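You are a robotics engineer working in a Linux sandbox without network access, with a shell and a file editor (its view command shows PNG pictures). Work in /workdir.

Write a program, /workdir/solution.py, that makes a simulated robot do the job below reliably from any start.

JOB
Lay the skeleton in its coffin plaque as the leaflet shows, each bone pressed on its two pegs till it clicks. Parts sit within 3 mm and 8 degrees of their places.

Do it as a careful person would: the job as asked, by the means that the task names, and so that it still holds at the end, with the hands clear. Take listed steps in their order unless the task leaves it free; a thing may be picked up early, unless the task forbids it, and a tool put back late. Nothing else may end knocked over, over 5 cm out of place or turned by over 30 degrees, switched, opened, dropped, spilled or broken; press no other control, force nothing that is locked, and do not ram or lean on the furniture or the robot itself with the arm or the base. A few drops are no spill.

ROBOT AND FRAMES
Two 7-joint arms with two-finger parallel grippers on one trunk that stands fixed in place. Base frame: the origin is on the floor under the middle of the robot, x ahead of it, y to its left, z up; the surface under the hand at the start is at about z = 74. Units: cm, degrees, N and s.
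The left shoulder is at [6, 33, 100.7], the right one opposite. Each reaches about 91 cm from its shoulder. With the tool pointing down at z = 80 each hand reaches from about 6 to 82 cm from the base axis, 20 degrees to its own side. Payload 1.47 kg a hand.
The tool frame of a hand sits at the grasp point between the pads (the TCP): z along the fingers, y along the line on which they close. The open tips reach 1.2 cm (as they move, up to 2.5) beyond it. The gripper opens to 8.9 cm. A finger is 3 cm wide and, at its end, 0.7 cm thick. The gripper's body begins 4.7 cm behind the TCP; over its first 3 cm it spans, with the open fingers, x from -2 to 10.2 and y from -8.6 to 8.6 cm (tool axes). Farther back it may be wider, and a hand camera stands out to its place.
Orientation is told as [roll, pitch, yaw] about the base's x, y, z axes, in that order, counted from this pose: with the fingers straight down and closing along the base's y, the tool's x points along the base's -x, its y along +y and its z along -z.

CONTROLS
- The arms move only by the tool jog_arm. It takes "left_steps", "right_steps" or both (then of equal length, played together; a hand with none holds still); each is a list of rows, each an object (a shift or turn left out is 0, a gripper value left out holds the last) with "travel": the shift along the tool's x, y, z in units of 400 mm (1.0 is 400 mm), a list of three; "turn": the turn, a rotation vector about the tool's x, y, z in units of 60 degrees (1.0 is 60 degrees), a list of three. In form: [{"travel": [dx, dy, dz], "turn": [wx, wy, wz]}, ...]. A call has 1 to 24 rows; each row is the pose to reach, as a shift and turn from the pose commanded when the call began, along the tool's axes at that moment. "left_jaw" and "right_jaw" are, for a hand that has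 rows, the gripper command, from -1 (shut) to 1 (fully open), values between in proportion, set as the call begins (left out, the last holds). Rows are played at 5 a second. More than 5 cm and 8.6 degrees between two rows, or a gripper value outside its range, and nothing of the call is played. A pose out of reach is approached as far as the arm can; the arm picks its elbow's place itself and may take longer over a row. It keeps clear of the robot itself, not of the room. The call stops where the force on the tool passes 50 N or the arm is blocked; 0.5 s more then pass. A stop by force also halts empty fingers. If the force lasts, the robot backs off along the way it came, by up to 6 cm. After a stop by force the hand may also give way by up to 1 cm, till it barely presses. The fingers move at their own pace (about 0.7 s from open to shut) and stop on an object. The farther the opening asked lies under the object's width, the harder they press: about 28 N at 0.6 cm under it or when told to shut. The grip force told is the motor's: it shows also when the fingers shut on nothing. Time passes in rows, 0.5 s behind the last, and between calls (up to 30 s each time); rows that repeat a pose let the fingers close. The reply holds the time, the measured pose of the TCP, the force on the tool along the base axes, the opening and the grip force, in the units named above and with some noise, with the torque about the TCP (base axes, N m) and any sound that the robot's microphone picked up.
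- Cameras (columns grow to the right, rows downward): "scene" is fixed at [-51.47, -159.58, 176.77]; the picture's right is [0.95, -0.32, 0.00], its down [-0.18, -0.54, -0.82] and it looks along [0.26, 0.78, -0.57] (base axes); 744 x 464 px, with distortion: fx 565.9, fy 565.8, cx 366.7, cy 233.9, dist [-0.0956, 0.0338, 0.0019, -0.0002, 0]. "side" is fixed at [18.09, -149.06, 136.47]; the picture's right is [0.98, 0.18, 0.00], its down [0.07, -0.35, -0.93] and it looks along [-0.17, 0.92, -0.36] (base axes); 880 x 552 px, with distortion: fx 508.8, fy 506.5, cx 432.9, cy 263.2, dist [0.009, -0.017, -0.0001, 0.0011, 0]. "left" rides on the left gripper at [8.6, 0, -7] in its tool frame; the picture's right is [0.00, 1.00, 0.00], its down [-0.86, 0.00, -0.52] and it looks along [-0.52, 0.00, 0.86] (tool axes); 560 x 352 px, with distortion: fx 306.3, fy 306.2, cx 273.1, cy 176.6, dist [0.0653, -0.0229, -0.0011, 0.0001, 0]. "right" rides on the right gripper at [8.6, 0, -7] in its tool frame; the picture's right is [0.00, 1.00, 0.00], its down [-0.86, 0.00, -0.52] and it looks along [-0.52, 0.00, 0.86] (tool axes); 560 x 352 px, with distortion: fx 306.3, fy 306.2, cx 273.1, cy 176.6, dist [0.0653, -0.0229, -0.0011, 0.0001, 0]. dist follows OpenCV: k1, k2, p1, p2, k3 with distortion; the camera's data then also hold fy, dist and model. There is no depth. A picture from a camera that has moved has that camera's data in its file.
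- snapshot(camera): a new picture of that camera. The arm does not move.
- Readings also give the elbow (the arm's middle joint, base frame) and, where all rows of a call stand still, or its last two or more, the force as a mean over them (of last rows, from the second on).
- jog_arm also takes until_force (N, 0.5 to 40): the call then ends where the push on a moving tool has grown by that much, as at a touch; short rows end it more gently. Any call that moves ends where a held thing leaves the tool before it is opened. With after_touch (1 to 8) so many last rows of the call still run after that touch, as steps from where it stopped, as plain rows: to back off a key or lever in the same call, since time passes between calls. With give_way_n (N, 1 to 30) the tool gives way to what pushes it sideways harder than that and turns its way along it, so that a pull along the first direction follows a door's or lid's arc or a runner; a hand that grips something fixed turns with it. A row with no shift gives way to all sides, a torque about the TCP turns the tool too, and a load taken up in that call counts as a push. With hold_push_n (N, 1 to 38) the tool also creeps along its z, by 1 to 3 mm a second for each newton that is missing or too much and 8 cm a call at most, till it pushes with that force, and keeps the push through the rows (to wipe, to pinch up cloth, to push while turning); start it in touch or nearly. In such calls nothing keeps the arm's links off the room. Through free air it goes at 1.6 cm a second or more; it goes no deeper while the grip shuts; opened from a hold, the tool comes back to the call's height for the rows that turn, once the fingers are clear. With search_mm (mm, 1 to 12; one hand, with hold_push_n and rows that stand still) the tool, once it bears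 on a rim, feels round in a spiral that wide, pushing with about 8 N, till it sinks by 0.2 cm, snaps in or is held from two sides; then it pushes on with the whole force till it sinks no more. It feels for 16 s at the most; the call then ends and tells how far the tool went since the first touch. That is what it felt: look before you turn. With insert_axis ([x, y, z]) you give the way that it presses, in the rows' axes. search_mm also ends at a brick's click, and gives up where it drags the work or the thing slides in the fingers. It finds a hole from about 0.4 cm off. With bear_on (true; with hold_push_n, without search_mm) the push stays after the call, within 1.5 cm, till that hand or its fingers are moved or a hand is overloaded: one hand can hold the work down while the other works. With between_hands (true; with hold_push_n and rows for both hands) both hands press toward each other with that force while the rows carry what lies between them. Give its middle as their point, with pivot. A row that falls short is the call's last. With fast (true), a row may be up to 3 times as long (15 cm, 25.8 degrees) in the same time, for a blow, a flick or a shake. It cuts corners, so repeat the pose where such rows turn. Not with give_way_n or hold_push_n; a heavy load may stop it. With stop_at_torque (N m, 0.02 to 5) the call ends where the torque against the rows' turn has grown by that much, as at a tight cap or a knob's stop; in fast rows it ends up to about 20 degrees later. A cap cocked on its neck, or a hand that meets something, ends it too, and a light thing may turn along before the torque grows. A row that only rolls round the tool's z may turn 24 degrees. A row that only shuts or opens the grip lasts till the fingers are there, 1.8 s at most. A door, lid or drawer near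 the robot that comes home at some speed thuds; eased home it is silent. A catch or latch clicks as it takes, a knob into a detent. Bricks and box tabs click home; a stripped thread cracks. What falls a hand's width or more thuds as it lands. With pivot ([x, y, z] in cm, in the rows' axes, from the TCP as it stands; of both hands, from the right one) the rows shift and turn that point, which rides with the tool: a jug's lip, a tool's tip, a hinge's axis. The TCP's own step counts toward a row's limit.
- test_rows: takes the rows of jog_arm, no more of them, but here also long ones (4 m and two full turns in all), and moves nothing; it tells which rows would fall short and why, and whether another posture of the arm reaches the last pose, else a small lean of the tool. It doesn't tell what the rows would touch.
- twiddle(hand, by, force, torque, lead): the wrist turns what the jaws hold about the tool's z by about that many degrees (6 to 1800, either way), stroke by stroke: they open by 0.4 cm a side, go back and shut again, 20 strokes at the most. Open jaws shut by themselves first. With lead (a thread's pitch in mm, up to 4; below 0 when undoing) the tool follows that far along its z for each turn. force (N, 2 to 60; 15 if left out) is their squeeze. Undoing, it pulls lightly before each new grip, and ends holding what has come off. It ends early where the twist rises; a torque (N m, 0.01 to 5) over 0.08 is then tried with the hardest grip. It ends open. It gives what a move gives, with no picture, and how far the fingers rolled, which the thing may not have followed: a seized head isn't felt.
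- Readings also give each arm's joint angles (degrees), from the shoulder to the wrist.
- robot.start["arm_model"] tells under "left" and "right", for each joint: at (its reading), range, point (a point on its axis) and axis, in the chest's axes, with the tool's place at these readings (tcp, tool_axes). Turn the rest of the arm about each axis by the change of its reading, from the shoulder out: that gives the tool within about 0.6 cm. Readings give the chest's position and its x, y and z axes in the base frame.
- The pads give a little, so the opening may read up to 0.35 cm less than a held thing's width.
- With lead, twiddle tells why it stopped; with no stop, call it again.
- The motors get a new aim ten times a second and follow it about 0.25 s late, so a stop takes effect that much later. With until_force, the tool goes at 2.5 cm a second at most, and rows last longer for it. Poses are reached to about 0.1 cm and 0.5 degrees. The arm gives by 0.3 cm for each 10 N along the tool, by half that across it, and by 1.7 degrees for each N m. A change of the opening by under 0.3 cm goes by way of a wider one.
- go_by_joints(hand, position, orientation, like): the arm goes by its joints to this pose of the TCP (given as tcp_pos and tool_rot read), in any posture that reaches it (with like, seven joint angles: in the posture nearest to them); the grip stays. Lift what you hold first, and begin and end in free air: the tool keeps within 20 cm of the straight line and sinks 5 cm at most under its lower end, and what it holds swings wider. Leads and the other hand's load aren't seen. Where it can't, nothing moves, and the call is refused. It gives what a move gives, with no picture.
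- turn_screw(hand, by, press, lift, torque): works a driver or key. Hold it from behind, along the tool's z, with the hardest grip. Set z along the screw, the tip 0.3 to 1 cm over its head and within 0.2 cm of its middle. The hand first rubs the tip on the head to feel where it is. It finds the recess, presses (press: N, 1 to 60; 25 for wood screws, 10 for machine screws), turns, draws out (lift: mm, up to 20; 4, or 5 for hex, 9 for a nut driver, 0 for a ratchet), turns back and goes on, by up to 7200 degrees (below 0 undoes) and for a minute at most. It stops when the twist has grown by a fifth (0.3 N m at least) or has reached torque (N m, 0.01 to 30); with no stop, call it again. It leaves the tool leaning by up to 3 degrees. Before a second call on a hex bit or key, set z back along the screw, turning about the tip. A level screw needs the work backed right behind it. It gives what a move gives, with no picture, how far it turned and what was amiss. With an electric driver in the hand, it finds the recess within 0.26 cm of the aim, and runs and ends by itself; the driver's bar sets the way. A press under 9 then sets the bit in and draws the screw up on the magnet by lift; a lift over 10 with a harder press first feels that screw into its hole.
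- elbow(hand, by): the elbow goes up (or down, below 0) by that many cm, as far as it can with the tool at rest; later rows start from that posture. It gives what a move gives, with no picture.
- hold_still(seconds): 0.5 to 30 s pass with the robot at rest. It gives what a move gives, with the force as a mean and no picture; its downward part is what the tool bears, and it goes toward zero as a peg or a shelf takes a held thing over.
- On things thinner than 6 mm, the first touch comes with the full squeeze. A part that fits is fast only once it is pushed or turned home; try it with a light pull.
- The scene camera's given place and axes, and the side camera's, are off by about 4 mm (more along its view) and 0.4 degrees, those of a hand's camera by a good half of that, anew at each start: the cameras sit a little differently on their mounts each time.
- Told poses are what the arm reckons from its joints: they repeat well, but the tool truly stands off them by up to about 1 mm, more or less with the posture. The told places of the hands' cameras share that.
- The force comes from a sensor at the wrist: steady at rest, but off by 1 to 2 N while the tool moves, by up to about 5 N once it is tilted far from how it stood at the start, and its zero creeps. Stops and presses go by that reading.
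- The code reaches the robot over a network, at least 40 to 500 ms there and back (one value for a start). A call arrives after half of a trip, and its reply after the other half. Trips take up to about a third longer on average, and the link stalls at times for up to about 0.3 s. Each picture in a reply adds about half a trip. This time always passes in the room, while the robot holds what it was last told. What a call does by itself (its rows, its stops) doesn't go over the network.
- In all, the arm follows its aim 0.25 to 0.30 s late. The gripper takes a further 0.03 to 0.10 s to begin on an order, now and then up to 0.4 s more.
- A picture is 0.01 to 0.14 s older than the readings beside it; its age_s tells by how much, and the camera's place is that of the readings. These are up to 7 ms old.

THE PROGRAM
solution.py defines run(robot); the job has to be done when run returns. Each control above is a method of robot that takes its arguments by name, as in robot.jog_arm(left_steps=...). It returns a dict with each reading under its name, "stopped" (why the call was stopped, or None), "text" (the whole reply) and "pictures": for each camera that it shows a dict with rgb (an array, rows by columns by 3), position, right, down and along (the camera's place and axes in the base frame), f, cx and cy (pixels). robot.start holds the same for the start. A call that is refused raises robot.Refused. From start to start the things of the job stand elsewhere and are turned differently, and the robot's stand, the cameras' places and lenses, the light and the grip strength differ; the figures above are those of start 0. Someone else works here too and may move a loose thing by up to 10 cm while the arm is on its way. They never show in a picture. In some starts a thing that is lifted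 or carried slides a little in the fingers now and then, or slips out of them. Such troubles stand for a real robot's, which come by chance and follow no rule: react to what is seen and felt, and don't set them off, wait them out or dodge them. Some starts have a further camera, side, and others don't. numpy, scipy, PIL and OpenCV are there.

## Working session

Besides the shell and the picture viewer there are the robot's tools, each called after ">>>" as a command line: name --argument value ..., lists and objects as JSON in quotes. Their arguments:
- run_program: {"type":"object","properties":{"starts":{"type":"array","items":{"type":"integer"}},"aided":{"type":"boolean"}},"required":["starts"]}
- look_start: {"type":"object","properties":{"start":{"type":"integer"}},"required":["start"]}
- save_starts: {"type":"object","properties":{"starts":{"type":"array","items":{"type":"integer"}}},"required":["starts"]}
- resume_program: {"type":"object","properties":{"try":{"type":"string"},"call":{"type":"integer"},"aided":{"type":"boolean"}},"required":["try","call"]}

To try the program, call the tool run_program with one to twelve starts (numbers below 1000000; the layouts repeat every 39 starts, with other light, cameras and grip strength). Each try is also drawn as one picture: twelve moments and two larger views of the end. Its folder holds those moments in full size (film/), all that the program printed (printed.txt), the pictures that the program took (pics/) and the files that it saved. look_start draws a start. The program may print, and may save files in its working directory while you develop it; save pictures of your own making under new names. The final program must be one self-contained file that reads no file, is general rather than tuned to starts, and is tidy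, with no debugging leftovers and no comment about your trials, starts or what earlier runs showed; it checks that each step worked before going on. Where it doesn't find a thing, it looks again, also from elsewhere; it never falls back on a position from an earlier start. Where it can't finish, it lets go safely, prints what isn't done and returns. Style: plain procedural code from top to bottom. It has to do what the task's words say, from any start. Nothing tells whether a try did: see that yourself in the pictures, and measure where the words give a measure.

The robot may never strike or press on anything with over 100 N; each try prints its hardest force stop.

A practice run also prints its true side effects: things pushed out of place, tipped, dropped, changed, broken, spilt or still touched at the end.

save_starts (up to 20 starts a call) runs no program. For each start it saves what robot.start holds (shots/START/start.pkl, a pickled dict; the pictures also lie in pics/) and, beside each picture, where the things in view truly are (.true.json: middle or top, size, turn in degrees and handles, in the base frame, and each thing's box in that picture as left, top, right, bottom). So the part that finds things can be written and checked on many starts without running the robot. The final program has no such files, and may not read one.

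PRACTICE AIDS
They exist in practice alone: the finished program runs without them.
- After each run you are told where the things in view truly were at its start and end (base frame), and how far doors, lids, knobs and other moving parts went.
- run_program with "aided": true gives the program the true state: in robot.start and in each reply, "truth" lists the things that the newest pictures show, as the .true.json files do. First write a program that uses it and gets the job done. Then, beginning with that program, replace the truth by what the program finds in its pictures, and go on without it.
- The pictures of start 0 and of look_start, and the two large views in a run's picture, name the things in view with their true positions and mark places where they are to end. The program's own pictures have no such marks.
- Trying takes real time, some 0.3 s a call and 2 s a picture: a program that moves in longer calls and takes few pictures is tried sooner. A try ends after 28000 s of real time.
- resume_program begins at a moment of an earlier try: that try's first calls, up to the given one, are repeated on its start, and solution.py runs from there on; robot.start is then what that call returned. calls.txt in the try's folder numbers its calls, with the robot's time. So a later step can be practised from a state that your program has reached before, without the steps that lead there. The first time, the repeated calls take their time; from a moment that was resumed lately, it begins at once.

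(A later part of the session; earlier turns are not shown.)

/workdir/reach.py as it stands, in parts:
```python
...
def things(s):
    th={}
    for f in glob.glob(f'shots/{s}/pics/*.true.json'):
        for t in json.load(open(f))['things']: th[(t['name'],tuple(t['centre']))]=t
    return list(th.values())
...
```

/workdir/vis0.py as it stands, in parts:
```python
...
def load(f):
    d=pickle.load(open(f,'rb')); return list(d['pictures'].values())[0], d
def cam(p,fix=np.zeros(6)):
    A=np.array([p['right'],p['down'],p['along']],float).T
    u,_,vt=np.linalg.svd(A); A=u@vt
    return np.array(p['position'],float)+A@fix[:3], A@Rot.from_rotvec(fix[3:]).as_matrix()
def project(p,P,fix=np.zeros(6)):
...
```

View /workdir/v/a.png

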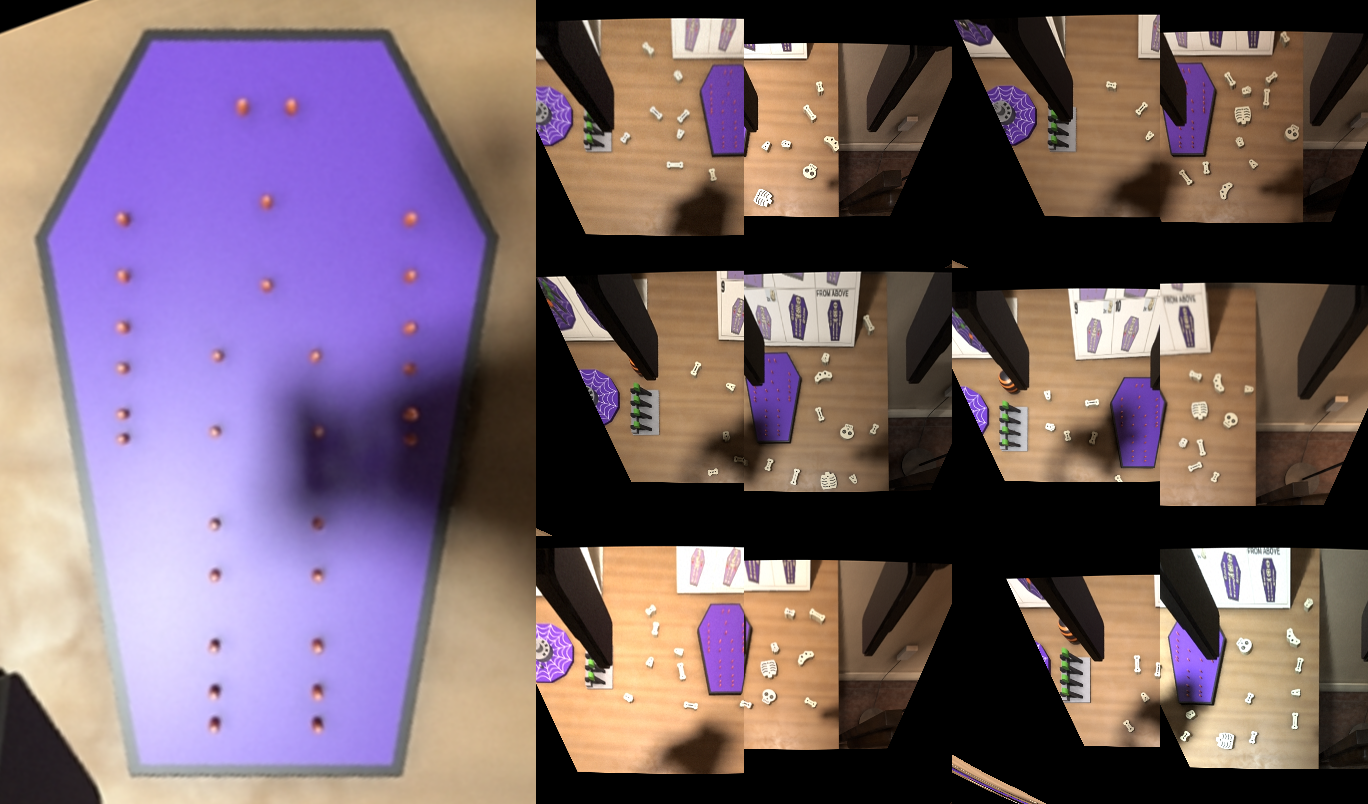

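```bash
mkdir -p /workdir/src; cd /workdir; cat > src/a_model.py <<'E'
"""Lay the flat skeleton in its coffin plaque, bone by bone in the leaflet's order.

Lengths are in cm and angles in degrees. A part's own frame has x to its right and y toward the
skeleton's head. A tool pose is [x, y, z, azimuth, lean]: the camera side of the hand faces the
azimuth, and the fingers lean that way from the vertical.
"""
from functools import lru_cache

import cv2
import numpy as np
from scipy import ndimage
from scipy.optimize import least_squares
from scipy.spatial.transform import Rotation

# ------------------------------------------------------------------------------------ the kit

BONE_THICKNESS = 1.1
HOLE_RADIUS = 0.23
PLAQUE_THICKNESS = 1.2
PEG_HEIGHT = 0.8
PEG_MIDDLE = PLAQUE_THICKNESS + 0.35
PURPLE_FACE = np.array([(4.25, 13.6), (8.3, 6.1), (4.6, -13.6), (-4.6, -13.6), (-8.3, 6.1), (-4.25, 13.6)])
LEAFLET_SLOPE = 1.8


def oval(x, y, half_width, half_height):
    angles = np.linspace(0, 2 * np.pi, 48, endpoint=False)
    return list(zip(x + half_width * np.cos(angles), y + half_height * np.sin(angles)))


def long_bone(length, slit, grip):
    knob, hole = length / 2 - 0.55, length / 2 - 0.8
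    reach = hole - (0.58 if slit > 0.1 else 0.6)
    return dict(face=[(0.55, [(0.4, knob)]), (0.55, [(0.4, -knob)]),
                      (0, [(0, knob), (0.62, knob), (0.62, -knob), (0, -knob)])],
                marks=[(slit, [(0, reach), (0, -reach)])],
                holes=[(0, hole), (0, -hole)], size=(1.9, length), grip=grip, reversible=True)


# Faces and printed marks are lists of (rounding, points) and are mirrored in x. "grip" is the y at
# which the fingers' rear corner comes down beside the bone.
BONES = {
    "ribcage": dict(
        face=[(0.15, [(0, 2.45), (1.88, 2.45), (2.26, 1.33), (2.26, -0.33), (1.72, -1.8), (0.65, -1.56), (0, -1.56)]),
              (0.15, [(0, -1.5), (0.56, -1.5), (0.46, -2.45), (0, -2.45)])],
        marks=[(0.115, stroke) for y, tip in ((1.8, 1.84), (1.0, 2.05), (0.21, 2.05), (-0.58, 1.84))
               for stroke in ([(0.5, y), (1.24, y + 0.08)], [(1.24, y + 0.08), (tip, y - 0.24)])],
        holes=[(0, 1.9), (0, -1.2)], size=(4.8, 5.2), grip=-0.6, reversible=False),
    "skull": dict(
        face=[(0, oval(0, 0.37, 2.1, 1.83)), (0.3, [(0, 0), (0.95, 0), (0.95, -1.9), (0, -1.9)])],
        marks=[(0.16, [p, q]) for p, q in zip(oval(0.9, 0.3, 0.45, 0.45), np.roll(oval(0.9, 0.3, 0.45, 0.45), 1, 0))]
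        + [(0, [(0, -0.42), (0.3, -1.0), (0, -1.0)]), (0.04, [(0, -1.6), (1.0, -1.6)]),
           (0.04, [(0.235, -1.3), (0.235, -1.9)]), (0.04, [(0.7, -1.3), (0.7, -1.9)])],
        holes=[(0.9, 0.3), (-0.9, 0.3)], size=(4.2, 4.4), grip=-0.4, reversible=False),
    "pelvis": dict(
        face=[(0.15, [(0, 0.65), (1.02, 0.76), (2.0, 1.22), (2.55, 0.95), (2.55, -0.08), (1.6, -0.74),
                      (0.98, -1.21), (0, -0.85)])],
        marks=[(0, oval(0.8, -0.49, 0.29, 0.4))],
        holes=[(1.8, 0.41), (-1.8, 0.41)], size=(5.4, 2.7), grip=-0.5, reversible=False),
    "thigh": long_bone(5.0, 0.045, -1.35),
    "shin": long_bone(4.2, 0.15, -1.5),
    "foot": dict(
        face=[(0.7, [(0, 0.7)]), (0, [(0, 0.8), (0.69, 0.8), (1.0, -1.0), (0, -1.0)]),
              (0.35, [(0.66, -1.05)]), (0.35, [(0, -1.05)])],
        marks=[(0.035, [(0.33, -0.7), (0.33, -1.2)])],
        holes=[(0, 0.8), (0, -0.4)], size=(2.0, 2.8), grip=-1.5, reversible=False),
    "upper arm": long_bone(3.7, 0.045, -1.5),
    "forearm": long_bone(3.1, 0.15, -1.35),
    "hand": dict(
        face=[(0.4, [(0, 1.03), (0.55, 1.03), (0.55, 0), (0, 0)]), (0.22, [(0.73, 0.3), (0.9, -0.66)]),
              (0.23, [(0.38, 0), (0.46, -1.06)]), (0.23, [(0, 0), (0, -1.16)])],
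        marks=[(0.035, [(0.59, -0.15), (0.68, -0.8)]), (0.035, [(0.2, -0.42), (0.23, -1.1)])],
        holes=[(0, 0.9), (0, 0.0)], size=(2.2, 2.8), grip=-1.25, reversible=False),
}

# The leaflet's steps 2 to 10: a bone and the places of its middle on the plaque.
STEPS = [("ribcage", [(0, 5.5)]), ("skull", [(0, 10.6)]), ("pelvis", [(0, 1.29)]),
         ("thigh", [(-1.9, -2.8), (1.9, -2.8)]), ("shin", [(-1.9, -7.7), (1.9, -7.7)]),
         ("foot", [(-1.9, -11.5), (1.9, -11.5)]), ("upper arm", [(-5.3, 5.7), (5.3, 5.7)]),
         ("forearm", [(-5.3, 2.0), (5.3, 2.0)]), ("hand", [(-5.3, -1.35), (5.3, -1.35)])]
SLOTS = [(kind, place) for kind, places in STEPS for place in places]

# ---------------------------------------------------------------------------------- geometry


def wrap(angle):
    return (angle + 180) % 360 - 180


def heading(angle):
    return np.array([np.cos(np.radians(angle)), np.sin(np.radians(angle)), 0.0])


def frame_of(position, axes):
    frame = np.eye(4)
    frame[:3, :3], frame[:3, 3] = axes, position
    return frame


def flat_frame(x, y, z, yaw):
    return frame_of([x, y, z], np.column_stack([heading(yaw), heading(yaw + 90), [0, 0, 1]]))


def nudged(frame, change):
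    """The frame after a shift and a turn (a rotation vector in degrees) along its own axes."""
    return frame @ frame_of(change[:3], Rotation.from_rotvec(change[3:], degrees=True).as_matrix())


def yaw_of(frame):
    return np.degrees(np.arctan2(frame[1, 0], frame[0, 0]))


def place(frame, points):
    """Points of a frame (with two or three coordinates) in the frame that it is given in."""
    points = np.asarray(points, float)
    return points @ frame[:3, :points.shape[-1]].T + frame[:3, 3]


def pegs_of(slot):
    kind, middle = slot
    return np.add(BONES[kind]["holes"], middle)

E
cat > src/b_vision.py <<'E'
# ----------------------------------------------------------------------------------- pictures


def prepare(picture, mount):
    """A picture with its camera's frame, corrected by the mount's error, and its brightness."""
    u, _, vt = np.linalg.svd(np.column_stack([picture["right"], picture["down"], picture["along"]]))
    told = frame_of(picture["position"], u @ vt)
    rgb = picture["rgb"].astype(np.float32)
    paleness = (rgb[..., 1] + np.minimum(rgb[..., 1], rgb[..., 2])) / 2
    return dict(rgb=rgb, told=told, frame=nudged(told, mount), light=np.log(paleness + 8),
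                focal=np.array([picture["f"], picture.get("fy", picture["f"])]),
                centre=np.array([picture["cx"], picture["cy"]]), dist=np.array(picture.get("dist", np.zeros(5))))


def project(view, points, camera=None):
    local = place(np.linalg.inv(view["frame"] if camera is None else camera), points)
    depth = np.maximum(local[..., 2], 1e-3)
    x, y = np.clip(local[..., 0] / depth, -1.3, 1.3), np.clip(local[..., 1] / depth, -1.3, 1.3)
    k1, k2, p1, p2, k3 = view["dist"]
    r2 = x * x + y * y
    gain = 1 + r2 * (k1 + r2 * (k2 + r2 * k3))
    bent = np.stack([x * gain + 2 * p1 * x * y + p2 * (r2 + 2 * x * x),
                     y * gain + p1 * (r2 + 2 * y * y) + 2 * p2 * x * y], -1)
    return bent * view["focal"] + view["centre"]


def in_picture(view, points, border=2):
    pixels = project(view, points)
    return ((pixels >= border) & (pixels <= np.array(view["rgb"].shape[1::-1]) - 1 - border)).all(-1)


def pixel_size(view, point):
    """How many cm a pixel spans at the point."""
    return place(np.linalg.inv(view["frame"]), point)[2] / view["focal"][0]


def sample(view, layer, points):
    pixels = project(view, points).astype(np.float32)
    return cv2.remap(layer, pixels, None, cv2.INTER_LINEAR, borderMode=cv2.BORDER_REPLICATE)


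def grid(low, high, step):
    """Points (x, y) from low to high, with y down the rows and x along the columns."""
    counts = np.round(np.subtract(high, low) / step).astype(int) + 1
    return np.stack(np.meshgrid(low[0] + step * np.arange(counts[0]), low[1] + step * np.arange(counts[1])), -1)


def blur(image, sigma):
    return cv2.GaussianBlur(image.astype(np.float32), (0, 0), sigma)


def disc(radius):
    size = 2 * int(round(radius)) + 1
    return cv2.getStructuringElement(cv2.MORPH_ELLIPSE, (size, size))


def warmth(rgb):
    """Above zero for wood and pegs, near zero for white, below zero for purple."""
    return np.log((rgb[..., 0] + 8) / (rgb[..., 2] + 8))


def is_purple(rgb):
    return (np.log((rgb[..., 2] + 8) / (rgb[..., 1] + 8)) > 0.1) & (warmth(rgb) < 0.1)


# ------------------------------------------------------------------------------- finding bones

DRAWING_HALF, DRAWING_STEP = 3.6, 0.02
DETAIL = 0.3


@lru_cache(maxsize=None)
def drawing(kind):
    """A bone from above: its shade, its shade without the print, and the distance from its outline."""
    size = int(round(2 * DRAWING_HALF / DRAWING_STEP)) + 1

    def paint(shapes):
        image = np.zeros((size, size), np.uint8)
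        for rounding, points in shapes:
            one = np.zeros_like(image)
            cv2.fillPoly(one, [np.round((np.array(points) + DRAWING_HALF) / DRAWING_STEP).astype(np.int32)], 1)
            image |= cv2.distanceTransform(1 - one, cv2.DIST_L2, cv2.DIST_MASK_PRECISE) <= rounding / DRAWING_STEP
        return (image | image[:, ::-1]) > 0

    face = paint(BONES[kind]["face"])
    holes = paint([(HOLE_RADIUS, [hole]) for hole in BONES[kind]["holes"]])
    blank = np.where(holes, 0.25, np.where(face, 1.0, 0.45))
    outside = (ndimage.distance_transform_edt(~face) - ndimage.distance_transform_edt(face)) * DRAWING_STEP
    return np.where(paint(BONES[kind]["marks"]), 0.3, blank), blank, outside


def look_up(image, points):
    index = ((np.asarray(points) + DRAWING_HALF) / DRAWING_STEP).astype(np.float32)
    return cv2.remap(image.astype(np.float32), index, None, cv2.INTER_LINEAR, borderMode=cv2.BORDER_REPLICATE)


@lru_cache(maxsize=None)
def soft_drawing(kind, softness, printed=True):
    return np.log(blur(drawing(kind)[0 if printed else 1], softness / DRAWING_STEP))


def detail(image, mask, step):
    """What is left inside the mask when slow changes of the light are taken out, scaled to length one."""
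    fine = (image - blur(image * mask, DETAIL / step) / (blur(mask, DETAIL / step) + 1e-6))[mask]
    return fine / (np.linalg.norm(fine) + 1e-6)


def fit_bone(view, kind, frame, margin=0.25, free=(0, 1, 5), printed=True):
    """Move the frame of a bone's top face until its drawing fits the picture. Gives frame and likeness.

    The drawing counts up to the margin beyond the outline; free lists the parts of the shift and turn
    that may change."""
    step = max(round(float(pixel_size(view, frame[:3, 3])), 2), 0.04)
    half = np.ceil((np.array(BONES[kind]["size"]) / 2 + 0.4) / step) * step
    points = grid(-half, half, step)
    mask = look_up(drawing(kind)[2], points) < margin
    wanted = detail(look_up(soft_drawing(kind, step, printed), points), mask, step)
    unit = np.array([step, step, 2 * step, 40 * step, 40 * step, 30 * step])

    def misfit(pose):
        return detail(sample(view, view["light"], place(pose, points)), mask, step) - wanted

    error = misfit(frame)
    for _ in range(12 if free else 0):
        probes = np.diag(unit / 2)[list(free)]
        slopes = np.column_stack([misfit(nudged(frame, probe)) - misfit(nudged(frame, -probe)) for probe in probes])
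        move = np.clip(np.linalg.lstsq(slopes, -error, rcond=None)[0], -1.5, 1.5)
        trials = [nudged(frame, 2 * gain * move @ probes) for gain in (0.5, 1, 2)]
        errors = [misfit(trial) for trial in trials]
        best = int(np.argmin([e @ e for e in errors]))
        if errors[best] @ errors[best] > error @ error - 1e-4:
            break
        frame, error = trials[best], errors[best]
    return frame, 1 - error @ error / 2


SEARCH_STEP = 0.15


@lru_cache(maxsize=None)
def search_patterns(kind):
    """For every tenth degree of turn: the yaw, the bone's pattern and its mask."""
    half = np.ceil((np.hypot(*BONES[kind]["size"]) / 2 + 0.2) / SEARCH_STEP) * SEARCH_STEP
    points = grid((-half, -half), (half, half), SEARCH_STEP)
    shade = soft_drawing(kind, SEARCH_STEP)
    shade = shade - blur(shade, DETAIL / DRAWING_STEP)
    patterns = []
    for yaw in range(0, 180 if BONES[kind]["reversible"] else 360, 10):
        local = place(flat_frame(0, 0, 0, -yaw), points)[..., :2]
        mask = (look_up(drawing(kind)[2], local) < 0.3).astype(np.float32)
        pattern = look_up(shade, local) * mask
        patterns.append((yaw, pattern / np.linalg.norm(pattern), mask))
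    return patterns


def find_bones(view, low, high, height, kinds=tuple(BONES)):
    """The bones whose top faces lie at that height between the corners low and high, best first."""
    points = place(flat_frame(0, 0, height, 0), grid(low, high, SEARCH_STEP))
    seen = in_picture(view, points, border=8)
    if not seen.any():
        return []
    rows, columns = np.nonzero(seen)
    window = np.s_[max(rows.min() - 8, 0):rows.max() + 9, max(columns.min() - 8, 0):columns.max() + 9]
    points, seen = points[window], seen[window]
    smoothing = max(0.7 * SEARCH_STEP / pixel_size(view, points[seen].mean(0)), 0.5)
    light = sample(view, blur(view["light"], smoothing), points)
    fine = light - blur(light, DETAIL / SEARCH_STEP)
    fine /= np.sqrt(blur(fine * fine, 2.0) + 0.03 ** 2)
    scores, yaws = np.zeros((2, len(kinds)) + fine.shape, np.float32)
    for index, kind in enumerate(kinds):
        for yaw, pattern, mask in search_patterns(kind):
            score = cv2.filter2D(fine, -1, pattern) / np.sqrt(cv2.filter2D(fine * fine, -1, mask) + 0.1 * mask.sum())
            yaws[index][score > scores[index]] = yaw
            scores[index] = np.maximum(scores[index], score)
    best = scores.max(0) * seen
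    peaks = np.argwhere((best == ndimage.maximum_filter(best, 15)) & (best > 0.42))
    found = []
    for row, column in sorted(peaks, key=lambda peak: -best[tuple(peak)])[:30]:
        near = np.s_[max(row - 6, 0):row + 7, max(column - 6, 0):column + 7]
        fits = []
        for index in np.argsort([-score[near].max() for score in scores])[:3]:
            at = np.unravel_index(scores[index][near].argmax(), scores[index][near].shape)
            for turn in (0, 180) if kinds[index] in ("foot", "hand") else (0,):
                frame, likeness = fit_bone(view, kinds[index], flat_frame(*points[near][at], yaws[index][near][at] + turn))
                fits.append(dict(kind=kinds[index], frame=frame, likeness=likeness))
        found.append(max(fits, key=lambda fit: fit["likeness"]))
    bones = []
    for bone in sorted(found, key=lambda fit: -fit["likeness"]):
        if bone["likeness"] > 0.5 and not any(covers(other, bone["frame"][:3, 3], 0.6) for other in bones):
            bones.append(bone)
    return bones


def distance_from(bone, points):
    """How far the points lie outside the bone's outline, seen from above."""
    local = place(np.linalg.inv(bone["frame"]), np.reshape(points, (1, -1, 3)))[..., :2]
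    beyond = np.linalg.norm(np.maximum(np.abs(local) - DRAWING_HALF, 0), axis=-1)
    return (look_up(drawing(bone["kind"])[2], local) + beyond)[0]


def covers(bone, point, margin):
    return distance_from(bone, point)[0] < margin

E
cat > evalb.py <<'E'
import sys,time,pickle,json
exec(open('src/a_model.py').read()+open('src/b_vision.py').read())
from reach import things
NM={'flat skeleton ribcage':'ribcage','flat skeleton skull':'skull','flat skeleton pelvis':'pelvis','thigh bone':'thigh','shin bone':'shin','flat skeleton foot':'foot','upper arm bone':'upper arm','forearm bone':'forearm','flat skeleton hand':'hand'}
def score(view,T,bones,tag,verbose=True):
    used=set(); out=[]
    for t in T:
        if t['name'] not in NM: continue
        c=np.array([*t['centre'][:2],75.1])
        if not in_picture(view,c,15): continue
        px=project(view,c); u,v=px.astype(int)
        if view['rgb'][v-4:v+5,u-4:u+5].max()<45 or (v>215 and (20<u<175 or 375<u<530)): continue
        m=[(i,b) for i,b in enumerate(bones) if np.linalg.norm(b['frame'][:2,3]-c[:2])<1.5]
        if not m: out.append(('miss',0)); print(tag,'MISS',t['name'],c,px.round(),round(pixel_size(view,c),3)); continue
        i,b=m[0]; used.add(i); dy=wrap(yaw_of(b['frame'])-t['yaw'])
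        if BONES[b['kind']]['reversible']: dy=wrap(2*dy)/2
        ok=b['kind']==NM[t['name']] and abs(dy)<10
        out.append(('ok' if ok else 'wrong',b['likeness']))
        if not ok: print(tag,'WRONG',t['name'],b['kind'],round(b['likeness'],2),round(dy),px.round(),round(pixel_size(view,c),3))
    for i,b in enumerate(bones):
        if i not in used and min(np.linalg.norm(b['frame'][:2,3]-t['centre'][:2]) for t in T)>1.5: out.append(('false',b['likeness']))
    return out
if __name__=='__main__':
    res=[]; t0=time.time()
    for s in range(0,39,2):
        d=pickle.load(open(f'shots/{s}/start.pkl','rb')); T=things(s)
        for h in ('left','right'):
            v=prepare(d['pictures'][h],np.zeros(6))
            res+=score(v,T,find_bones(v,(25,-45),(95,50),75.1),f'{s}{h}')
    print(time.time()-t0)
    for k in ('ok','wrong','miss','false'):
        l=[b for a,b in res if a==k]; print(k,len(l),np.round(np.percentile(l,[0,2,10,50,90,100]),2) if l else '')
E
python3 evalb.py
```

```text
275.394460439682
ok 326 [0.75 0.86 0.9  0.94 0.97 0.98]
wrong 0 
miss 0 
false 508 [0.5  0.51 0.52 0.62 0.7  0.81]
```

```bash
cd /workdir; python3 - <<'E'
s=open('src/b_vision.py').read()
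s=s.replace('''        for index in np.argsort([-score[near].max() for score in scores])[:3]:
''','''        for index in np.argsort([-score[near].max() for score in scores])[:3]:
            if fits and (fits[0]["likeness"] < 0.6 or scores[index][near].max() < 0.7 * best[row, column]):
                break
''').replace("(best > 0.42)","(best > 0.47)").replace('bone["likeness"] > 0.5 and','bone["likeness"] > 0.68 and').replace("[:30]","[:24]")
s+='''
# ------------------------------------------------------------------ finding the plaque and pegs


def outside_plaque(points):
    """How far points of the plaque's frame lie outside its purple face (below zero: inside)."""
    edges = np.roll(PURPLE_FACE, -1, 0) - PURPLE_FACE
    outward = np.column_stack([-edges[:, 1], edges[:, 0]]) / np.linalg.norm(edges, axis=1)[:, None]
    return (np.asarray(points)[..., :2] @ outward.T - (PURPLE_FACE * outward).sum(1)).max(-1)


def purple_votes(view):
    """1 where the picture is purple, -1 where it is not, and 0 where it is too dark to tell."""
    rgb = blur(view["rgb"], 0.8)
    return np.where(is_purple(rgb), 1.0, np.where(rgb.max(-1) > 40, -1.0, 0.0)).astype(np.float32)


def plaque_pattern(points):
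    outside = outside_plaque(points)
    return (np.where(outside < 0, 1.0, -1.0) * (np.abs(outside) < 2.0)).astype(np.float32)


def find_plaque(views, table):
    """The plaque's frame (on the table) by its purple outline, or None."""
    height = table + PLAQUE_THICKNESS
    votes = [purple_votes(view) for view in views]

    def vote_at(points):
        each = [sample(view, vote, points) * in_picture(view, points) for view, vote in zip(views, votes)]
        return np.clip(np.sum(each, 0), -1, 1).astype(np.float32)

    points = place(flat_frame(0, 0, height, 0), grid((10, -70), (110, 70), 0.6))
    vote = vote_at(points)
    local = grid((-16.8, -16.8), (16.8, 16.8), 0.6)
    best = (0, None)
    for yaw in range(0, 360, 4):
        pattern = plaque_pattern(place(flat_frame(0, 0, 0, -yaw), local))
        _, score, _, (column, row) = cv2.minMaxLoc(cv2.filter2D(vote, -1, pattern / np.abs(pattern).sum()))
        if score > best[0]:
            best = (score, flat_frame(*points[row, column], yaw))
    if best[0] < 0.45:
        return None
    frame = best[1]
    local = grid((-10, -15), (10, 15), 0.15)
    pattern = plaque_pattern(local) * (np.abs(outside_plaque(local)) < 1.0)
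    for step in (0.4, 0.4, 0.2, 0.2, 0.1, 0.1, 0.05):
        for change in np.diag([step, step, 0, 0, 0, 4 * step])[[0, 1, 5]]:
            frame = max((nudged(frame, change * sign) for sign in (0, 1, -1)),
                        key=lambda trial: (vote_at(place(trial, local)) * pattern).sum())
    return nudged(frame, [0, 0, -PLAQUE_THICKNESS, 0, 0, 0])


def find_pegs(view, plaque, pegs, leeway):
    """Look for the pegs within the leeway of where the plaque's frame puts them.

    Gives the numbers of those that are seen, and where they are seen, in that frame."""
    step = 0.06
    points = grid((-8.4, -14.4), (8.4, 14.4), step)
    world = place(nudged(plaque, [0, 0, PEG_MIDDLE, 0, 0, 0]), points)
    rgb = sample(view, blur(view["rgb"], 0.6), world)
    orange = (rgb[..., 0] - rgb[..., 2]) / (rgb[..., 0] + rgb[..., 2] + 20)
    bumps = cv2.morphologyEx(orange, cv2.MORPH_TOPHAT, disc(0.45 / step))
    around = blur(is_purple(rgb), 0.45 / step)
    bumps *= in_picture(view, world) & (around > 0.4)
    smooth = np.minimum(blur(bumps, 0.15 / step), 0.3)
    shifts = grid((-leeway, -leeway), (leeway, leeway), 0.1).reshape(-1, 1, 2)
    best = (0, pegs)
    for turn in np.linspace(-3, 3, 13) * leeway if len(pegs) > 4 else [0]:
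        trials = place(flat_frame(0, 0, 0, turn), pegs)[:, :2] + shifts
        scores = cv2.remap(smooth, ((trials - points[0, 0]) / step).astype(np.float32), None, cv2.INTER_LINEAR).sum(1)
        if scores.max() > best[0]:
            best = (scores.max(), trials[scores.argmax()])
    numbers, seen = [], []
    for number, start in enumerate(best[1]):
        column, row = np.round((start - points[0, 0]) / step).astype(int)
        near = np.s_[max(row - 13, 0):row + 14, max(column - 13, 0):column + 14]
        spot, peak = start, 0
        for _ in range(4):
            values = bumps[near] * (np.linalg.norm(points[near] - spot, axis=-1) < 0.42)
            peak = values.max(initial=0)
            weights = np.clip(values, 0.25 * peak, 0.6 * peak) - 0.25 * peak + 1e-9
            spot = (points[near] * weights[..., None]).sum((0, 1)) / weights.sum()
        if peak > 0.1 and np.linalg.norm(spot - start) < 0.35 and (values > 0.4 * peak).sum() * step ** 2 > 0.07 \\
                and in_picture(view, place(plaque, [*spot, PEG_MIDDLE]), border=12):
            numbers.append(number)
            seen.append(spot)
    return np.array(numbers, int), np.reshape(seen, (-1, 2))


def fit_plaque(plaque, pegs, seen, weights):
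    """The plaque's frame that puts the pegs where they are seen, and what is left over at each peg."""
    def left_over(change):
        return place(flat_frame(change[0], change[1], 0, change[2]), pegs)[:, :2] - seen

    fit = least_squares(lambda change: np.append(left_over(change) * weights[:, None], 0.04 * change[2]),
                        [*np.median(seen - pegs, 0), 0], loss="soft_l1", f_scale=0.04)
    return nudged(plaque, [fit.x[0], fit.x[1], 0, 0, 0, fit.x[2]]), np.linalg.norm(left_over(fit.x), axis=1)


# --------------------------------------------------------------------------- finding the leaflets

MAP_LOW, MAP_HIGH, MAP_STEP = np.array([10.0, -70.0]), np.array([110.0, 70.0]), 0.5


def map_leaflets(views, table, plaque):
    """How high the standing leaflets reach over each spot of the table; they lean away from the robot."""
    points = place(flat_frame(0, 0, table, 0), grid(MAP_LOW, MAP_HIGH, MAP_STEP))
    from_plaque = outside_plaque(place(np.linalg.inv(plaque), points))
    paper, wood = np.zeros((2,) + from_plaque.shape, bool)
    for view in views:
        rgb = sample(view, blur(view["rgb"], 1.0), points)
        seen = in_picture(view, points) & (from_plaque > 1.5)
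        table_top = seen & (from_plaque < 22) & (warmth(rgb) > 0.2)
        if table_top.sum() < 400:
            continue
        green = np.percentile(rgb[table_top][:, 1], 70)
        usual = np.median(warmth(rgb[table_top & (rgb[..., 1] > 0.8 * green)]))
        paper |= seen & (warmth(rgb) < 0.45 * usual) & (rgb[..., 1] > 0.9 * green)
        wood |= seen & (warmth(rgb) > 0.75 * usual) & (rgb[..., 1] > 0.6 * green)
    labels, _ = ndimage.label(ndimage.binary_closing(paper & ~wood))
    sheets = np.zeros(paper.shape, np.uint8)
    for label, (rows, columns) in enumerate(ndimage.find_objects(labels), 1):
        cells = np.argwhere(labels == label)[:, ::-1].astype(np.int32)
        if (rows.stop - rows.start) * MAP_STEP > 9 and points[0, columns.stop - 1, 0] > plaque[0, 3] + 12:
            cv2.fillConvexPoly(sheets, cv2.convexHull(cells), 1)
    behind = np.maximum.accumulate(sheets, axis=1) & ~ndimage.binary_opening(wood, iterations=2)
    return np.minimum(LEAFLET_SLOPE * MAP_STEP * np.cumsum(behind, axis=1), 30) * behind

'''
open('src/b_vision.py','w').write(s)
E
cat > evalp.py <<'E'
import sys,time,pickle,json
exec(open('src/a_model.py').read()+open('src/b_vision.py').read())
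from reach import things
ALL=np.vstack([pegs_of(s) for s in SLOTS]); ims=[]
for s in range(39):
    d=pickle.load(open(f'shots/{s}/start.pkl','rb')); T=things(s); pl=[t for t in T if 'plaque' in t['name']][0]
    V=[prepare(d['pictures'][h],np.zeros(6)) for h in ('left','right')]
    t0=time.time(); F=find_plaque(V,74); t1=time.time()
    if F is None: print(s,'none'); continue
    o=[]
    for v in V:
        n,seen=find_pegs(v,F,ALL,1.0)
        if len(n)>2:
            G,e=fit_plaque(F,ALL[n],seen,np.ones(len(n))); o.append((len(n),(G[:2,3]-pl['centre'][:2]).round(2).tolist(),round(float(np.median(e)),2),round(float(e.max()),2)))
    print(s,(F[:2,3]-pl['centre'][:2]).round(2),round(wrap(yaw_of(F)-pl['yaw']),1),o,round(t1-t0,1),round(time.time()-t1,1))
E
python3 evalp.py
```

```text
0 [-0.2  -0.05] -0.4 [(23, [0.07, -0.16], 0.02, 0.1), (25, [0.08, 0.22], 0.02, 0.09)] 0.9 0.2
1 [-0.19 -0.26] -0.6 [(30, [0.04, -0.31], 0.06, 0.17), (24, [-0.13, 0.07], 0.01, 0.08)] 0.8 0.1
2 [ 0.05 -0.2 ] 0.4 [(29, [0.24, 0.01], 0.03, 0.11), (18, [-0.1, -0.1], 0.03, 0.09)] 0.8 0.1
3 [-0.31  0.05] -0.6 [(30, [-0.15, -0.24], 0.04, 0.2), (7, [-0.17, 0.53], 0.01, 0.04)] 0.8 0.1
4 [ 0.03 -0.47] 0.6 [(29, [0.18, -0.45], 0.07, 0.11), (27, [-0.02, -0.18], 0.03, 0.07)] 0.9 0.1
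5 [0.45 0.01] 2.0 [(30, [0.23, -0.1], 0.09, 0.23), (20, [0.17, 0.37], 0.04, 0.1)] 0.9 0.1
6 [-0.09  0.06] 0.4 [(30, [-0.09, 0.25], 0.02, 0.17), (26, [-0.04, -0.09], 0.03, 0.11)] 0.8 0.1
7 [-0.8 -0.2] 0.8 [(30, [0.21, -0.07], 0.06, 0.17), (28, [-0.79, -0.28], 0.08, 0.13)] 0.9 0.1
8 [-0.5  -0.46] -0.2 [(24, [0.34, -0.48], 0.07, 0.11), (21, [-0.18, -0.45], 0.04, 0.1)] 0.8 0.1
9 [-0.05  0.2 ] -0.4 [(30, [-0.12, 0.13], 0.03, 0.1), (30, [0.07, 0.17], 0.02, 0.06)] 0.9 0.2
10 [ 0.05 -0.  ] -1.4 [(30, [0.06, -0.11], 0.04, 0.13), (20, [0.3, 0.02], 0.03, 0.15)] 1.1 0.2
11 [-0.1  -0.09] -0.4 [(30, [0.03, 0.0], 0.03, 0.11), (19, [-0.17, -0.24], 0.02, 0.08)] 0.9 0.1
12 [-0.2  -0.04] 0.6 [(30, [-0.07, 0.09], 0.06, 0.16), (19, [-0.24, -0.11], 0.04, 0.06)] 0.9 0.2
13 [0.25 0.04] -1.2 [(30, [0.25, 0.03], 0.02, 0.09), (25, [-0.22, 0.01], 0.04, 0.11)] 0.9 0.1
14 [ 0.4  -0.12] 0.4 [(29, [0.23, -0.34], 0.09, 0.17), (30, [0.33, 0.15], 0.03, 0.07)] 0.8 0.2
15 [-0.25 -0.15] 0.0 [(23, [0.18, -0.42], 0.04, 0.18), (21, [-0.05, 0.11], 0.02, 0.09)] 0.8 0.1
16 [0.4  0.01] 1.2 [(30, [0.17, -0.18], 0.08, 0.23), (28, [0.06, 0.4], 0.06, 0.12)] 0.9 0.1
17 [-0.39  0.35] 0.0 [(25, [-0.09, 0.22], 0.03, 0.1), (19, [-0.25, 0.19], 0.04, 0.06)] 0.8 0.1
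18 [-0.36 -0.16] -0.2 [(26, [-0.14, -0.17], 0.08, 0.12), (27, [-0.24, -0.12], 0.04, 0.11)] 0.9 0.2
19 [-0.05 -0.45] -0.4 [(26, [0.47, -0.67], 0.05, 0.15), (26, [-0.11, -0.44], 0.08, 0.15)] 0.8 0.1
20 [-0.05 -0.09] 1.0 [(30, [-0.28, 0.1], 0.02, 0.08), (29, [-0.07, 0.08], 0.03, 0.08)] 0.8 0.1
21 [-0.35 -0.15] 0.0 [(30, [-0.27, 0.04], 0.02, 0.09), (28, [-0.09, -0.21], 0.04, 0.25)] 0.8 0.1
22 [-0.25  0.01] 2.0 [(27, [-0.09, -0.16], 0.04, 0.12), (23, [0.14, 0.12], 0.04, 0.07)] 0.8 0.2
23 [ 0.15 -0.3 ] 0.2 [(30, [0.27, -0.24], 0.05, 0.11), (30, [0.09, -0.18], 0.08, 0.18)] 0.8 0.1
24 [-0.55 -0.51] 0.4 [(30, [-0.15, -0.67], 0.02, 0.12), (19, [-0.37, -0.34], 0.04, 0.09)] 0.8 0.1
25 [-0.2  -0.15] 0.8 [(30, [-0.12, 0.07], 0.03, 0.11), (18, [0.09, -0.39], 0.05, 0.14)] 0.8 0.1
26 [-0.11 -0.19] 0.4 [(30, [-0.2, -0.15], 0.05, 0.22), (24, [-0.44, -0.1], 0.04, 0.07)] 0.8 0.1
27 [-0.23 -0.08] -0.2 [(30, [-0.26, -0.01], 0.05, 0.1), (30, [-0.08, -0.07], 0.07, 0.15)] 0.9 0.2
28 [-0.2  -0.76] 0.2 [(24, [-0.14, 0.25], 0.07, 0.13), (29, [-0.02, -0.76], 0.13, 0.23)] 0.9 0.1
29 [-0.25  0.15] -0.6 [(30, [-0.38, 0.04], 0.05, 0.13), (29, [0.12, 0.14], 0.03, 0.12)] 0.9 0.1
30 [-0.   -0.11] 0.2 [(28, [-0.06, -0.13], 0.03, 0.06), (19, [0.25, 0.02], 0.03, 0.14)] 0.9 0.2
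31 [0.01 0.05] -0.8 [(27, [0.39, 0.09], 0.02, 0.05), (17, [0.01, 0.01], 0.03, 0.07)] 0.9 0.2
32 [0.09 0.19] 1.0 [(30, [0.06, 0.04], 0.07, 0.14), (26, [0.32, 0.55], 0.09, 0.14)] 0.9 0.2
33 [-0.33  0.13] 0.0 [(30, [-0.51, 0.23], 0.05, 0.14), (21, [-0.12, -0.35], 0.05, 0.1)] 0.9 0.1
34 [ 0.6  -0.06] 0.6 [(30, [0.32, 0.11], 0.06, 0.12), (29, [0.43, 0.01], 0.05, 0.13)] 0.7 0.1
35 [-0.04 -0.07] 0.0 [(25, [-0.3, 0.15], 0.09, 0.14), (29, [0.26, -0.19], 0.03, 0.1)] 0.7 0.1
36 [-1.  -0.1] -0.2 [(30, [-0.81, -0.15], 0.06, 0.16), (19, [-0.17, 0.02], 0.06, 0.11)] 0.8 0.1
37 [-0.5  0. ] -0.2 [(24, [-0.4, -0.2], 0.01, 0.12), (20, [0.39, 0.18], 0.06, 0.14)] 0.8 0.1
38 [ 0.01 -0.  ] 0.0 [(30, [-0.02, -0.07], 0.03, 0.11), (25, [0.13, 0.1], 0.07, 0.12)] 0.8 0.1
```

```bash
cd /workdir; python3 - <<'E'
s=open('src/a_model.py').read()
s=s.replace('''# Faces and printed marks are lists of (rounding, points) and are mirrored in x. "grip" is the y at
# which the fingers' rear corner comes down beside the bone.''','''# Faces and printed marks are lists of (rounding, points) and are mirrored in x. "waist" is the y at
# which the fingers bear on the bone.''')
s=s.replace("def long_bone(length, slit, grip):","def long_bone(length, slit, waist):").replace("grip=grip","waist=waist")
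s=s.replace("size=(4.8, 5.2), grip=-0.6","size=(4.8, 5.2), waist=0.3").replace("size=(4.2, 4.4), grip=-0.4","size=(4.2, 4.4), waist=0.37").replace("size=(5.4, 2.7), grip=-0.5","size=(5.4, 2.7), waist=0.35")
s=s.replace("grip=-1.5, rev","waist=-0.9, rev").replace("grip=-1.25, rev","waist=-0.55, rev")
s=s.replace("0.045, -1.35)","0.045, -1.15)").replace("0.15, -1.5)","0.15, -1.35)").replace("0.045, -1.5)","0.045, -1.3)").replace("0.15, -1.35),\n    \"hand\"","0.15, -1.1),\n    \"hand\"")
open('src/a_model.py','w').write(s)
E
cat > src/c_motion.py <<'E'
# -------------------------------------------------------------------------------- the two arms

SIDE = {"left": 1, "right": -1}
CAMERA_IN_TOOL = np.array([8.6, 0.0, -7.0])
CAMERA_TILT = 31.0
FULL_OPENING = 8.89
NATURAL_POSTURE = [0, 0, 0, 90, 0, 90, 0]
TOOL_DOWN = np.diag([-1.0, 1.0, -1.0])
HAND_HULL = np.array([(x, y, z) for x in (7.0, 10.2) for y in (-2, 2) for z in (-5.2, -8.8)]
                     + [(x, y, z) for x in (-3, 3) for y in (-7.5, -4, 0, 4, 7.5) for z in (-4.7, -9, -14)]
                     + [(x, y, z) for x in (-1.5, 1.5) for y in (-3.5, 0, 3.5) for z in (0, -2.5)])


def shoulder(hand):
    return np.array([6.0, 33.0 * SIDE[hand], 100.7])


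def outward(hand, point):
    """The azimuth from the arm's shoulder to the point."""
    return np.degrees(np.arctan2(point[1] - shoulder(hand)[1], point[0] - shoulder(hand)[0]))


def tool_frame(pose):
    ahead, lean = heading(pose[3]), np.radians(pose[4])
    up = np.array([0.0, 0.0, 1.0])
    return frame_of(pose[:3], np.column_stack([ahead * np.cos(lean) + up * np.sin(lean), heading(pose[3] - 90),
                                               ahead * np.sin(lean) - up * np.cos(lean)]))


def pose_of(hand, frame):
    """The pose nearest to a tool frame, with its azimuth on the turn that the wrist can reach."""
    azimuth, centre = np.degrees(np.arctan2(frame[0, 1], -frame[1, 1])), outward(hand, frame[:3, 3])
    return np.array([*frame[:3, 3], centre + wrap(azimuth - centre), np.degrees(np.arctan2(frame[2, 0], -frame[2, 2]))])


def pose_with(hand, tool_point, point, azimuth, lean):
    """The pose that brings a point of the tool to a point of the room."""
    frame = tool_frame([0, 0, 0, azimuth, lean])
    return pose_of(hand, frame_of(np.asarray(point) - place(frame, tool_point), frame[:3, :3]))


def raised(pose, height, back=0.0):
    return pose + [*(-back * heading(pose[3])[:2]), height, 0, 0]


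def finger_corner(opening):
    """The fingers' lowest corner when they lean; their linkage carries them forward as they shut."""
    return np.array([-1.5, 0.0, np.sqrt(5.5 ** 2 - (opening / 2 - 0.9) ** 2) - 3.0])


def measured_frame(job, hand):
    turn = Rotation.from_euler("xyz", job["now"][hand + "_tool_rot"], degrees=True).as_matrix()
    return frame_of(job["now"][hand + "_tcp_pos"], turn @ TOOL_DOWN)


def measured_pose(job, hand):
    return pose_of(hand, measured_frame(job, hand))


def opening_of(job, hand):
    return job["now"][hand + "_gripper_width"]


def can_stand(job, hand, pose, slack=0.0):
    """Whether the arm reaches the pose with the hand clear of the leaflets."""
    frame = tool_frame(pose)
    to_wrist = place(frame, [0, 0, -24.7]) - shoulder(hand)
    along = to_wrist @ frame[:3, 2]
    stretch = np.hypot(along, np.sqrt(to_wrist @ to_wrist - along ** 2) - 7.6)
    if not 20 - 4 * slack < stretch < 63.3 + slack or abs(pose[3] - outward(hand, pose)) > 145 + 15 * slack \
            or pose[1] * SIDE[hand] < -27 - 3 * slack:
        return False
    hull = place(frame, HAND_HULL)
    cells = np.clip(np.round((hull[:, :2] - MAP_LOW) / MAP_STEP), 0, (MAP_HIGH - MAP_LOW) / MAP_STEP).astype(int)
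    paper = job["leaflets"][cells[:, 1], cells[:, 0]]
    return bool(np.all((paper == 0) | (hull[:, 2] > job["table"][hand] + paper + 1.0 - 1.5 * slack)))


def in_steps(poses, step):
    """The straight lines through the poses, cut into rows."""
    rows = []
    for start, end in zip(poses, poses[1:]):
        count = max(np.linalg.norm((end - start)[:3]) / step, np.linalg.norm((end - start)[3:]) / 7.5, 1)
        rows += list(np.linspace(start, end, int(np.ceil(count)) + 1)[1:])
    return rows


def glide(job, hand, poses, opening=None, pause=0, step=4.5, until_force=None):
    """Move in straight lines through the poses. True if nothing stopped the hand."""
    path = in_steps([measured_pose(job, hand), *poses], step)
    path += [path[-1]] * pause
    options = {} if until_force is None else {"until_force": until_force}
    if opening is not None:
        options[hand + "_jaw"] = float(np.clip(2 * opening / FULL_OPENING - 1, -1, 1))
    for part in np.array_split(path, np.ceil(len(path) / 22)):
        start = np.linalg.inv(measured_frame(job, hand))
        steps = [start @ tool_frame(pose) for pose in part]
        rows = [{"travel": (frame[:3, 3] / 40).tolist(),
                 "turn": (Rotation.from_matrix(frame[:3, :3]).as_rotvec(degrees=True) / 60).tolist()} for frame in steps]
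        job["now"] = job["robot"].jog_arm(**{hand + "_steps": rows}, **options)
        job["heard"] += str(job["now"].get("heard") or "")
        if job["now"]["stopped"]:
            return False
    return True


def set_fingers(job, hand, opening):
    glide(job, hand, [measured_pose(job, hand)], opening=opening, pause=2)


def settle(job, hand, pose, tolerance):
    """Repeat the move until the fingertips stand within the tolerance of their place, seen from above."""
    tips = [0, 0, 2.0]
    for _ in range(5):
        if np.linalg.norm((place(measured_frame(job, hand), tips) - place(tool_frame(pose), tips))[:2]) < tolerance:
            return
        glide(job, hand, [pose])


def feel_down(job, hand, pose, force):
    """Sink slowly toward the pose until the push reaches the force. True at a touch."""
    return not glide(job, hand, [pose], step=0.15, until_force=force)


def route(job, hand, start, goal):
    """Poses that lead from start to goal within reach and round the leaflets, or None."""
    def drawn_in(pose, by):
        return pose - [np.clip(pose[0] - 42, 0, by), 0, 0, 0, 0]

    distances = (0, 8, 16, 28)
    for first, last in sorted(((a, b) for a in distances for b in distances), key=sum):
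        poses = [drawn_in(start, first)] * (first > 0) + [drawn_in(goal, last)] * (last > 0) + [goal]
        if all(can_stand(job, hand, pose, slack=0.9) for pose in in_steps([start, *poses], 2.5)):
            return poses
    return None


def rest_pose(hand):
    return np.array([36.0, 38.0 * SIDE[hand], 99.0, 0.0, 5.0])


def take_posture(job, hand, pose):
    """Go to a pose in free air with the elbow up and every joint far from its limits."""
    turn = Rotation.from_matrix(tool_frame(pose)[:3, :3] @ TOOL_DOWN).as_euler("xyz", degrees=True)
    try:
        job["now"] = job["robot"].go_by_joints(hand=hand, position=pose[:3].tolist(), orientation=turn.tolist(),
                                               like=NATURAL_POSTURE)
    except job["robot"].Refused:
        return False
    return not job["now"]["stopped"]


def is_at(job, hand, pose):
    error = measured_pose(job, hand) - pose
    return np.linalg.norm(error[:3]) < 0.6 and np.linalg.norm(error[3:]) < 2.5


def park(job, hand):
    """Lift the hand off the work and take it to its own side."""
    here = measured_pose(job, hand)
    above = raised(here, max(job["table"][hand] + 7.5 - here[2], 0))
    rest = rest_pose(hand)
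    glide(job, hand, [above] + (route(job, hand, above, rest) or [raised(above, 8) - [12, 0, 0, 0, 0], rest]))
    joints = np.abs(job["now"][hand + "_joint angles"])
    if max(joints[0], joints[2], joints[4]) > 110 or not is_at(job, hand, rest):
        take_posture(job, hand, rest)
    job["working"] = None


def travel(job, hand, goal, opening=None):
    """Go to a pose over the table, after the other arm has made room. True on arrival."""
    if job["working"] not in (None, hand):
        park(job, job["working"])
    for attempt in range(3):
        job["working"] = hand
        poses = route(job, hand, measured_pose(job, hand), goal)
        before = opening_of(job, hand)
        if poses:
            glide(job, hand, poses, opening=opening)
            if is_at(job, hand, goal):
                return True
        log("travel short", hand, attempt, goal, poses is not None, measured_pose(job, hand), job["now"]["stopped"], job["now"][hand + "_joint angles"])  # dev
        if opening is None and opening_of(job, hand) < before - 0.5:
            return False
        if attempt == 1 or not poses:
            park(job, hand)
            take_posture(job, hand, rest_pose(hand))
    return False


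def take_picture(job, hand):
    return prepare(job["robot"].snapshot(camera=hand)["pictures"][hand], job["mount"][hand])


def look_at(job, hand, point, distance, turn=0.0, leans=(25, 35, 45, 55, 15)):
    """A picture from that distance with the point a little above its middle, or None."""
    for extra in (0, 5, 10):
        for lean in leans:
            azimuth = outward(hand, point) + turn
            tilt = np.radians(lean - CAMERA_TILT + 6)
            ray = np.sin(tilt) * heading(azimuth) - [0, 0, np.cos(tilt)]
            pose = pose_with(hand, CAMERA_IN_TOOL, point - (distance + extra) * ray, azimuth, lean)
            if pose[2] > job["table"][hand] + 6.5 and can_stand(job, hand, pose):
                return take_picture(job, hand) if travel(job, hand, pose) else None
    return None

E
cat > src/d_task.py <<'E'
# ------------------------------------------------------------------- getting to know the table

ALL_PEGS = np.vstack([pegs_of(slot) for slot in SLOTS])


def plaque_for(job, hand):
    """The plaque's frame at the table's height as this arm reckons it."""
    return flat_frame(*job["plaque"][:2, 3], job["table"][hand], yaw_of(job["plaque"]))


def sweep(job, hand, middle, shift=0.0):
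    """Pictures of the near, middle and far part of the table on the hand's side."""
    views = []
    for x, lean in ((48, 12), (59, 31), (65, 52)):
        camera = [x + shift / 2, middle + SIDE[hand] * (17 + shift), job["table"][hand] + 30]
        pose = pose_with(hand, CAMERA_IN_TOOL, camera, 3 * shift * SIDE[hand], lean)
        if travel(job, hand, pose, opening=0):
            views.append(take_picture(job, hand))
    return views


def touch_plaque(job, hand):
    """Feel how high the plaque's face lies, between the rows of pegs for the legs, and so the table."""
    plaque = plaque_for(job, hand)
    spot = place(plaque, [0, -6.0, PLAQUE_THICKNESS])
    for lean in (10, 20, 30, 40):
        for turn in (90, 270):
            pose = pose_with(hand, finger_corner(0), spot, yaw_of(plaque) + turn, lean)
            if can_stand(job, hand, raised(pose, 3)) and travel(job, hand, raised(pose, 3), opening=0):
                glide(job, hand, [raised(pose, 1.3)])
                touched = feel_down(job, hand, raised(pose, -1.2), 3)
                height = place(measured_frame(job, hand), finger_corner(0))[2]
                glide(job, hand, [raised(pose, 4)])
                return height - PLAQUE_THICKNESS if touched else None
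    return None


def calibrate(job, hand, views):
    """Find the error of the camera's mount, and the table's height, from the pegs and from one touch."""
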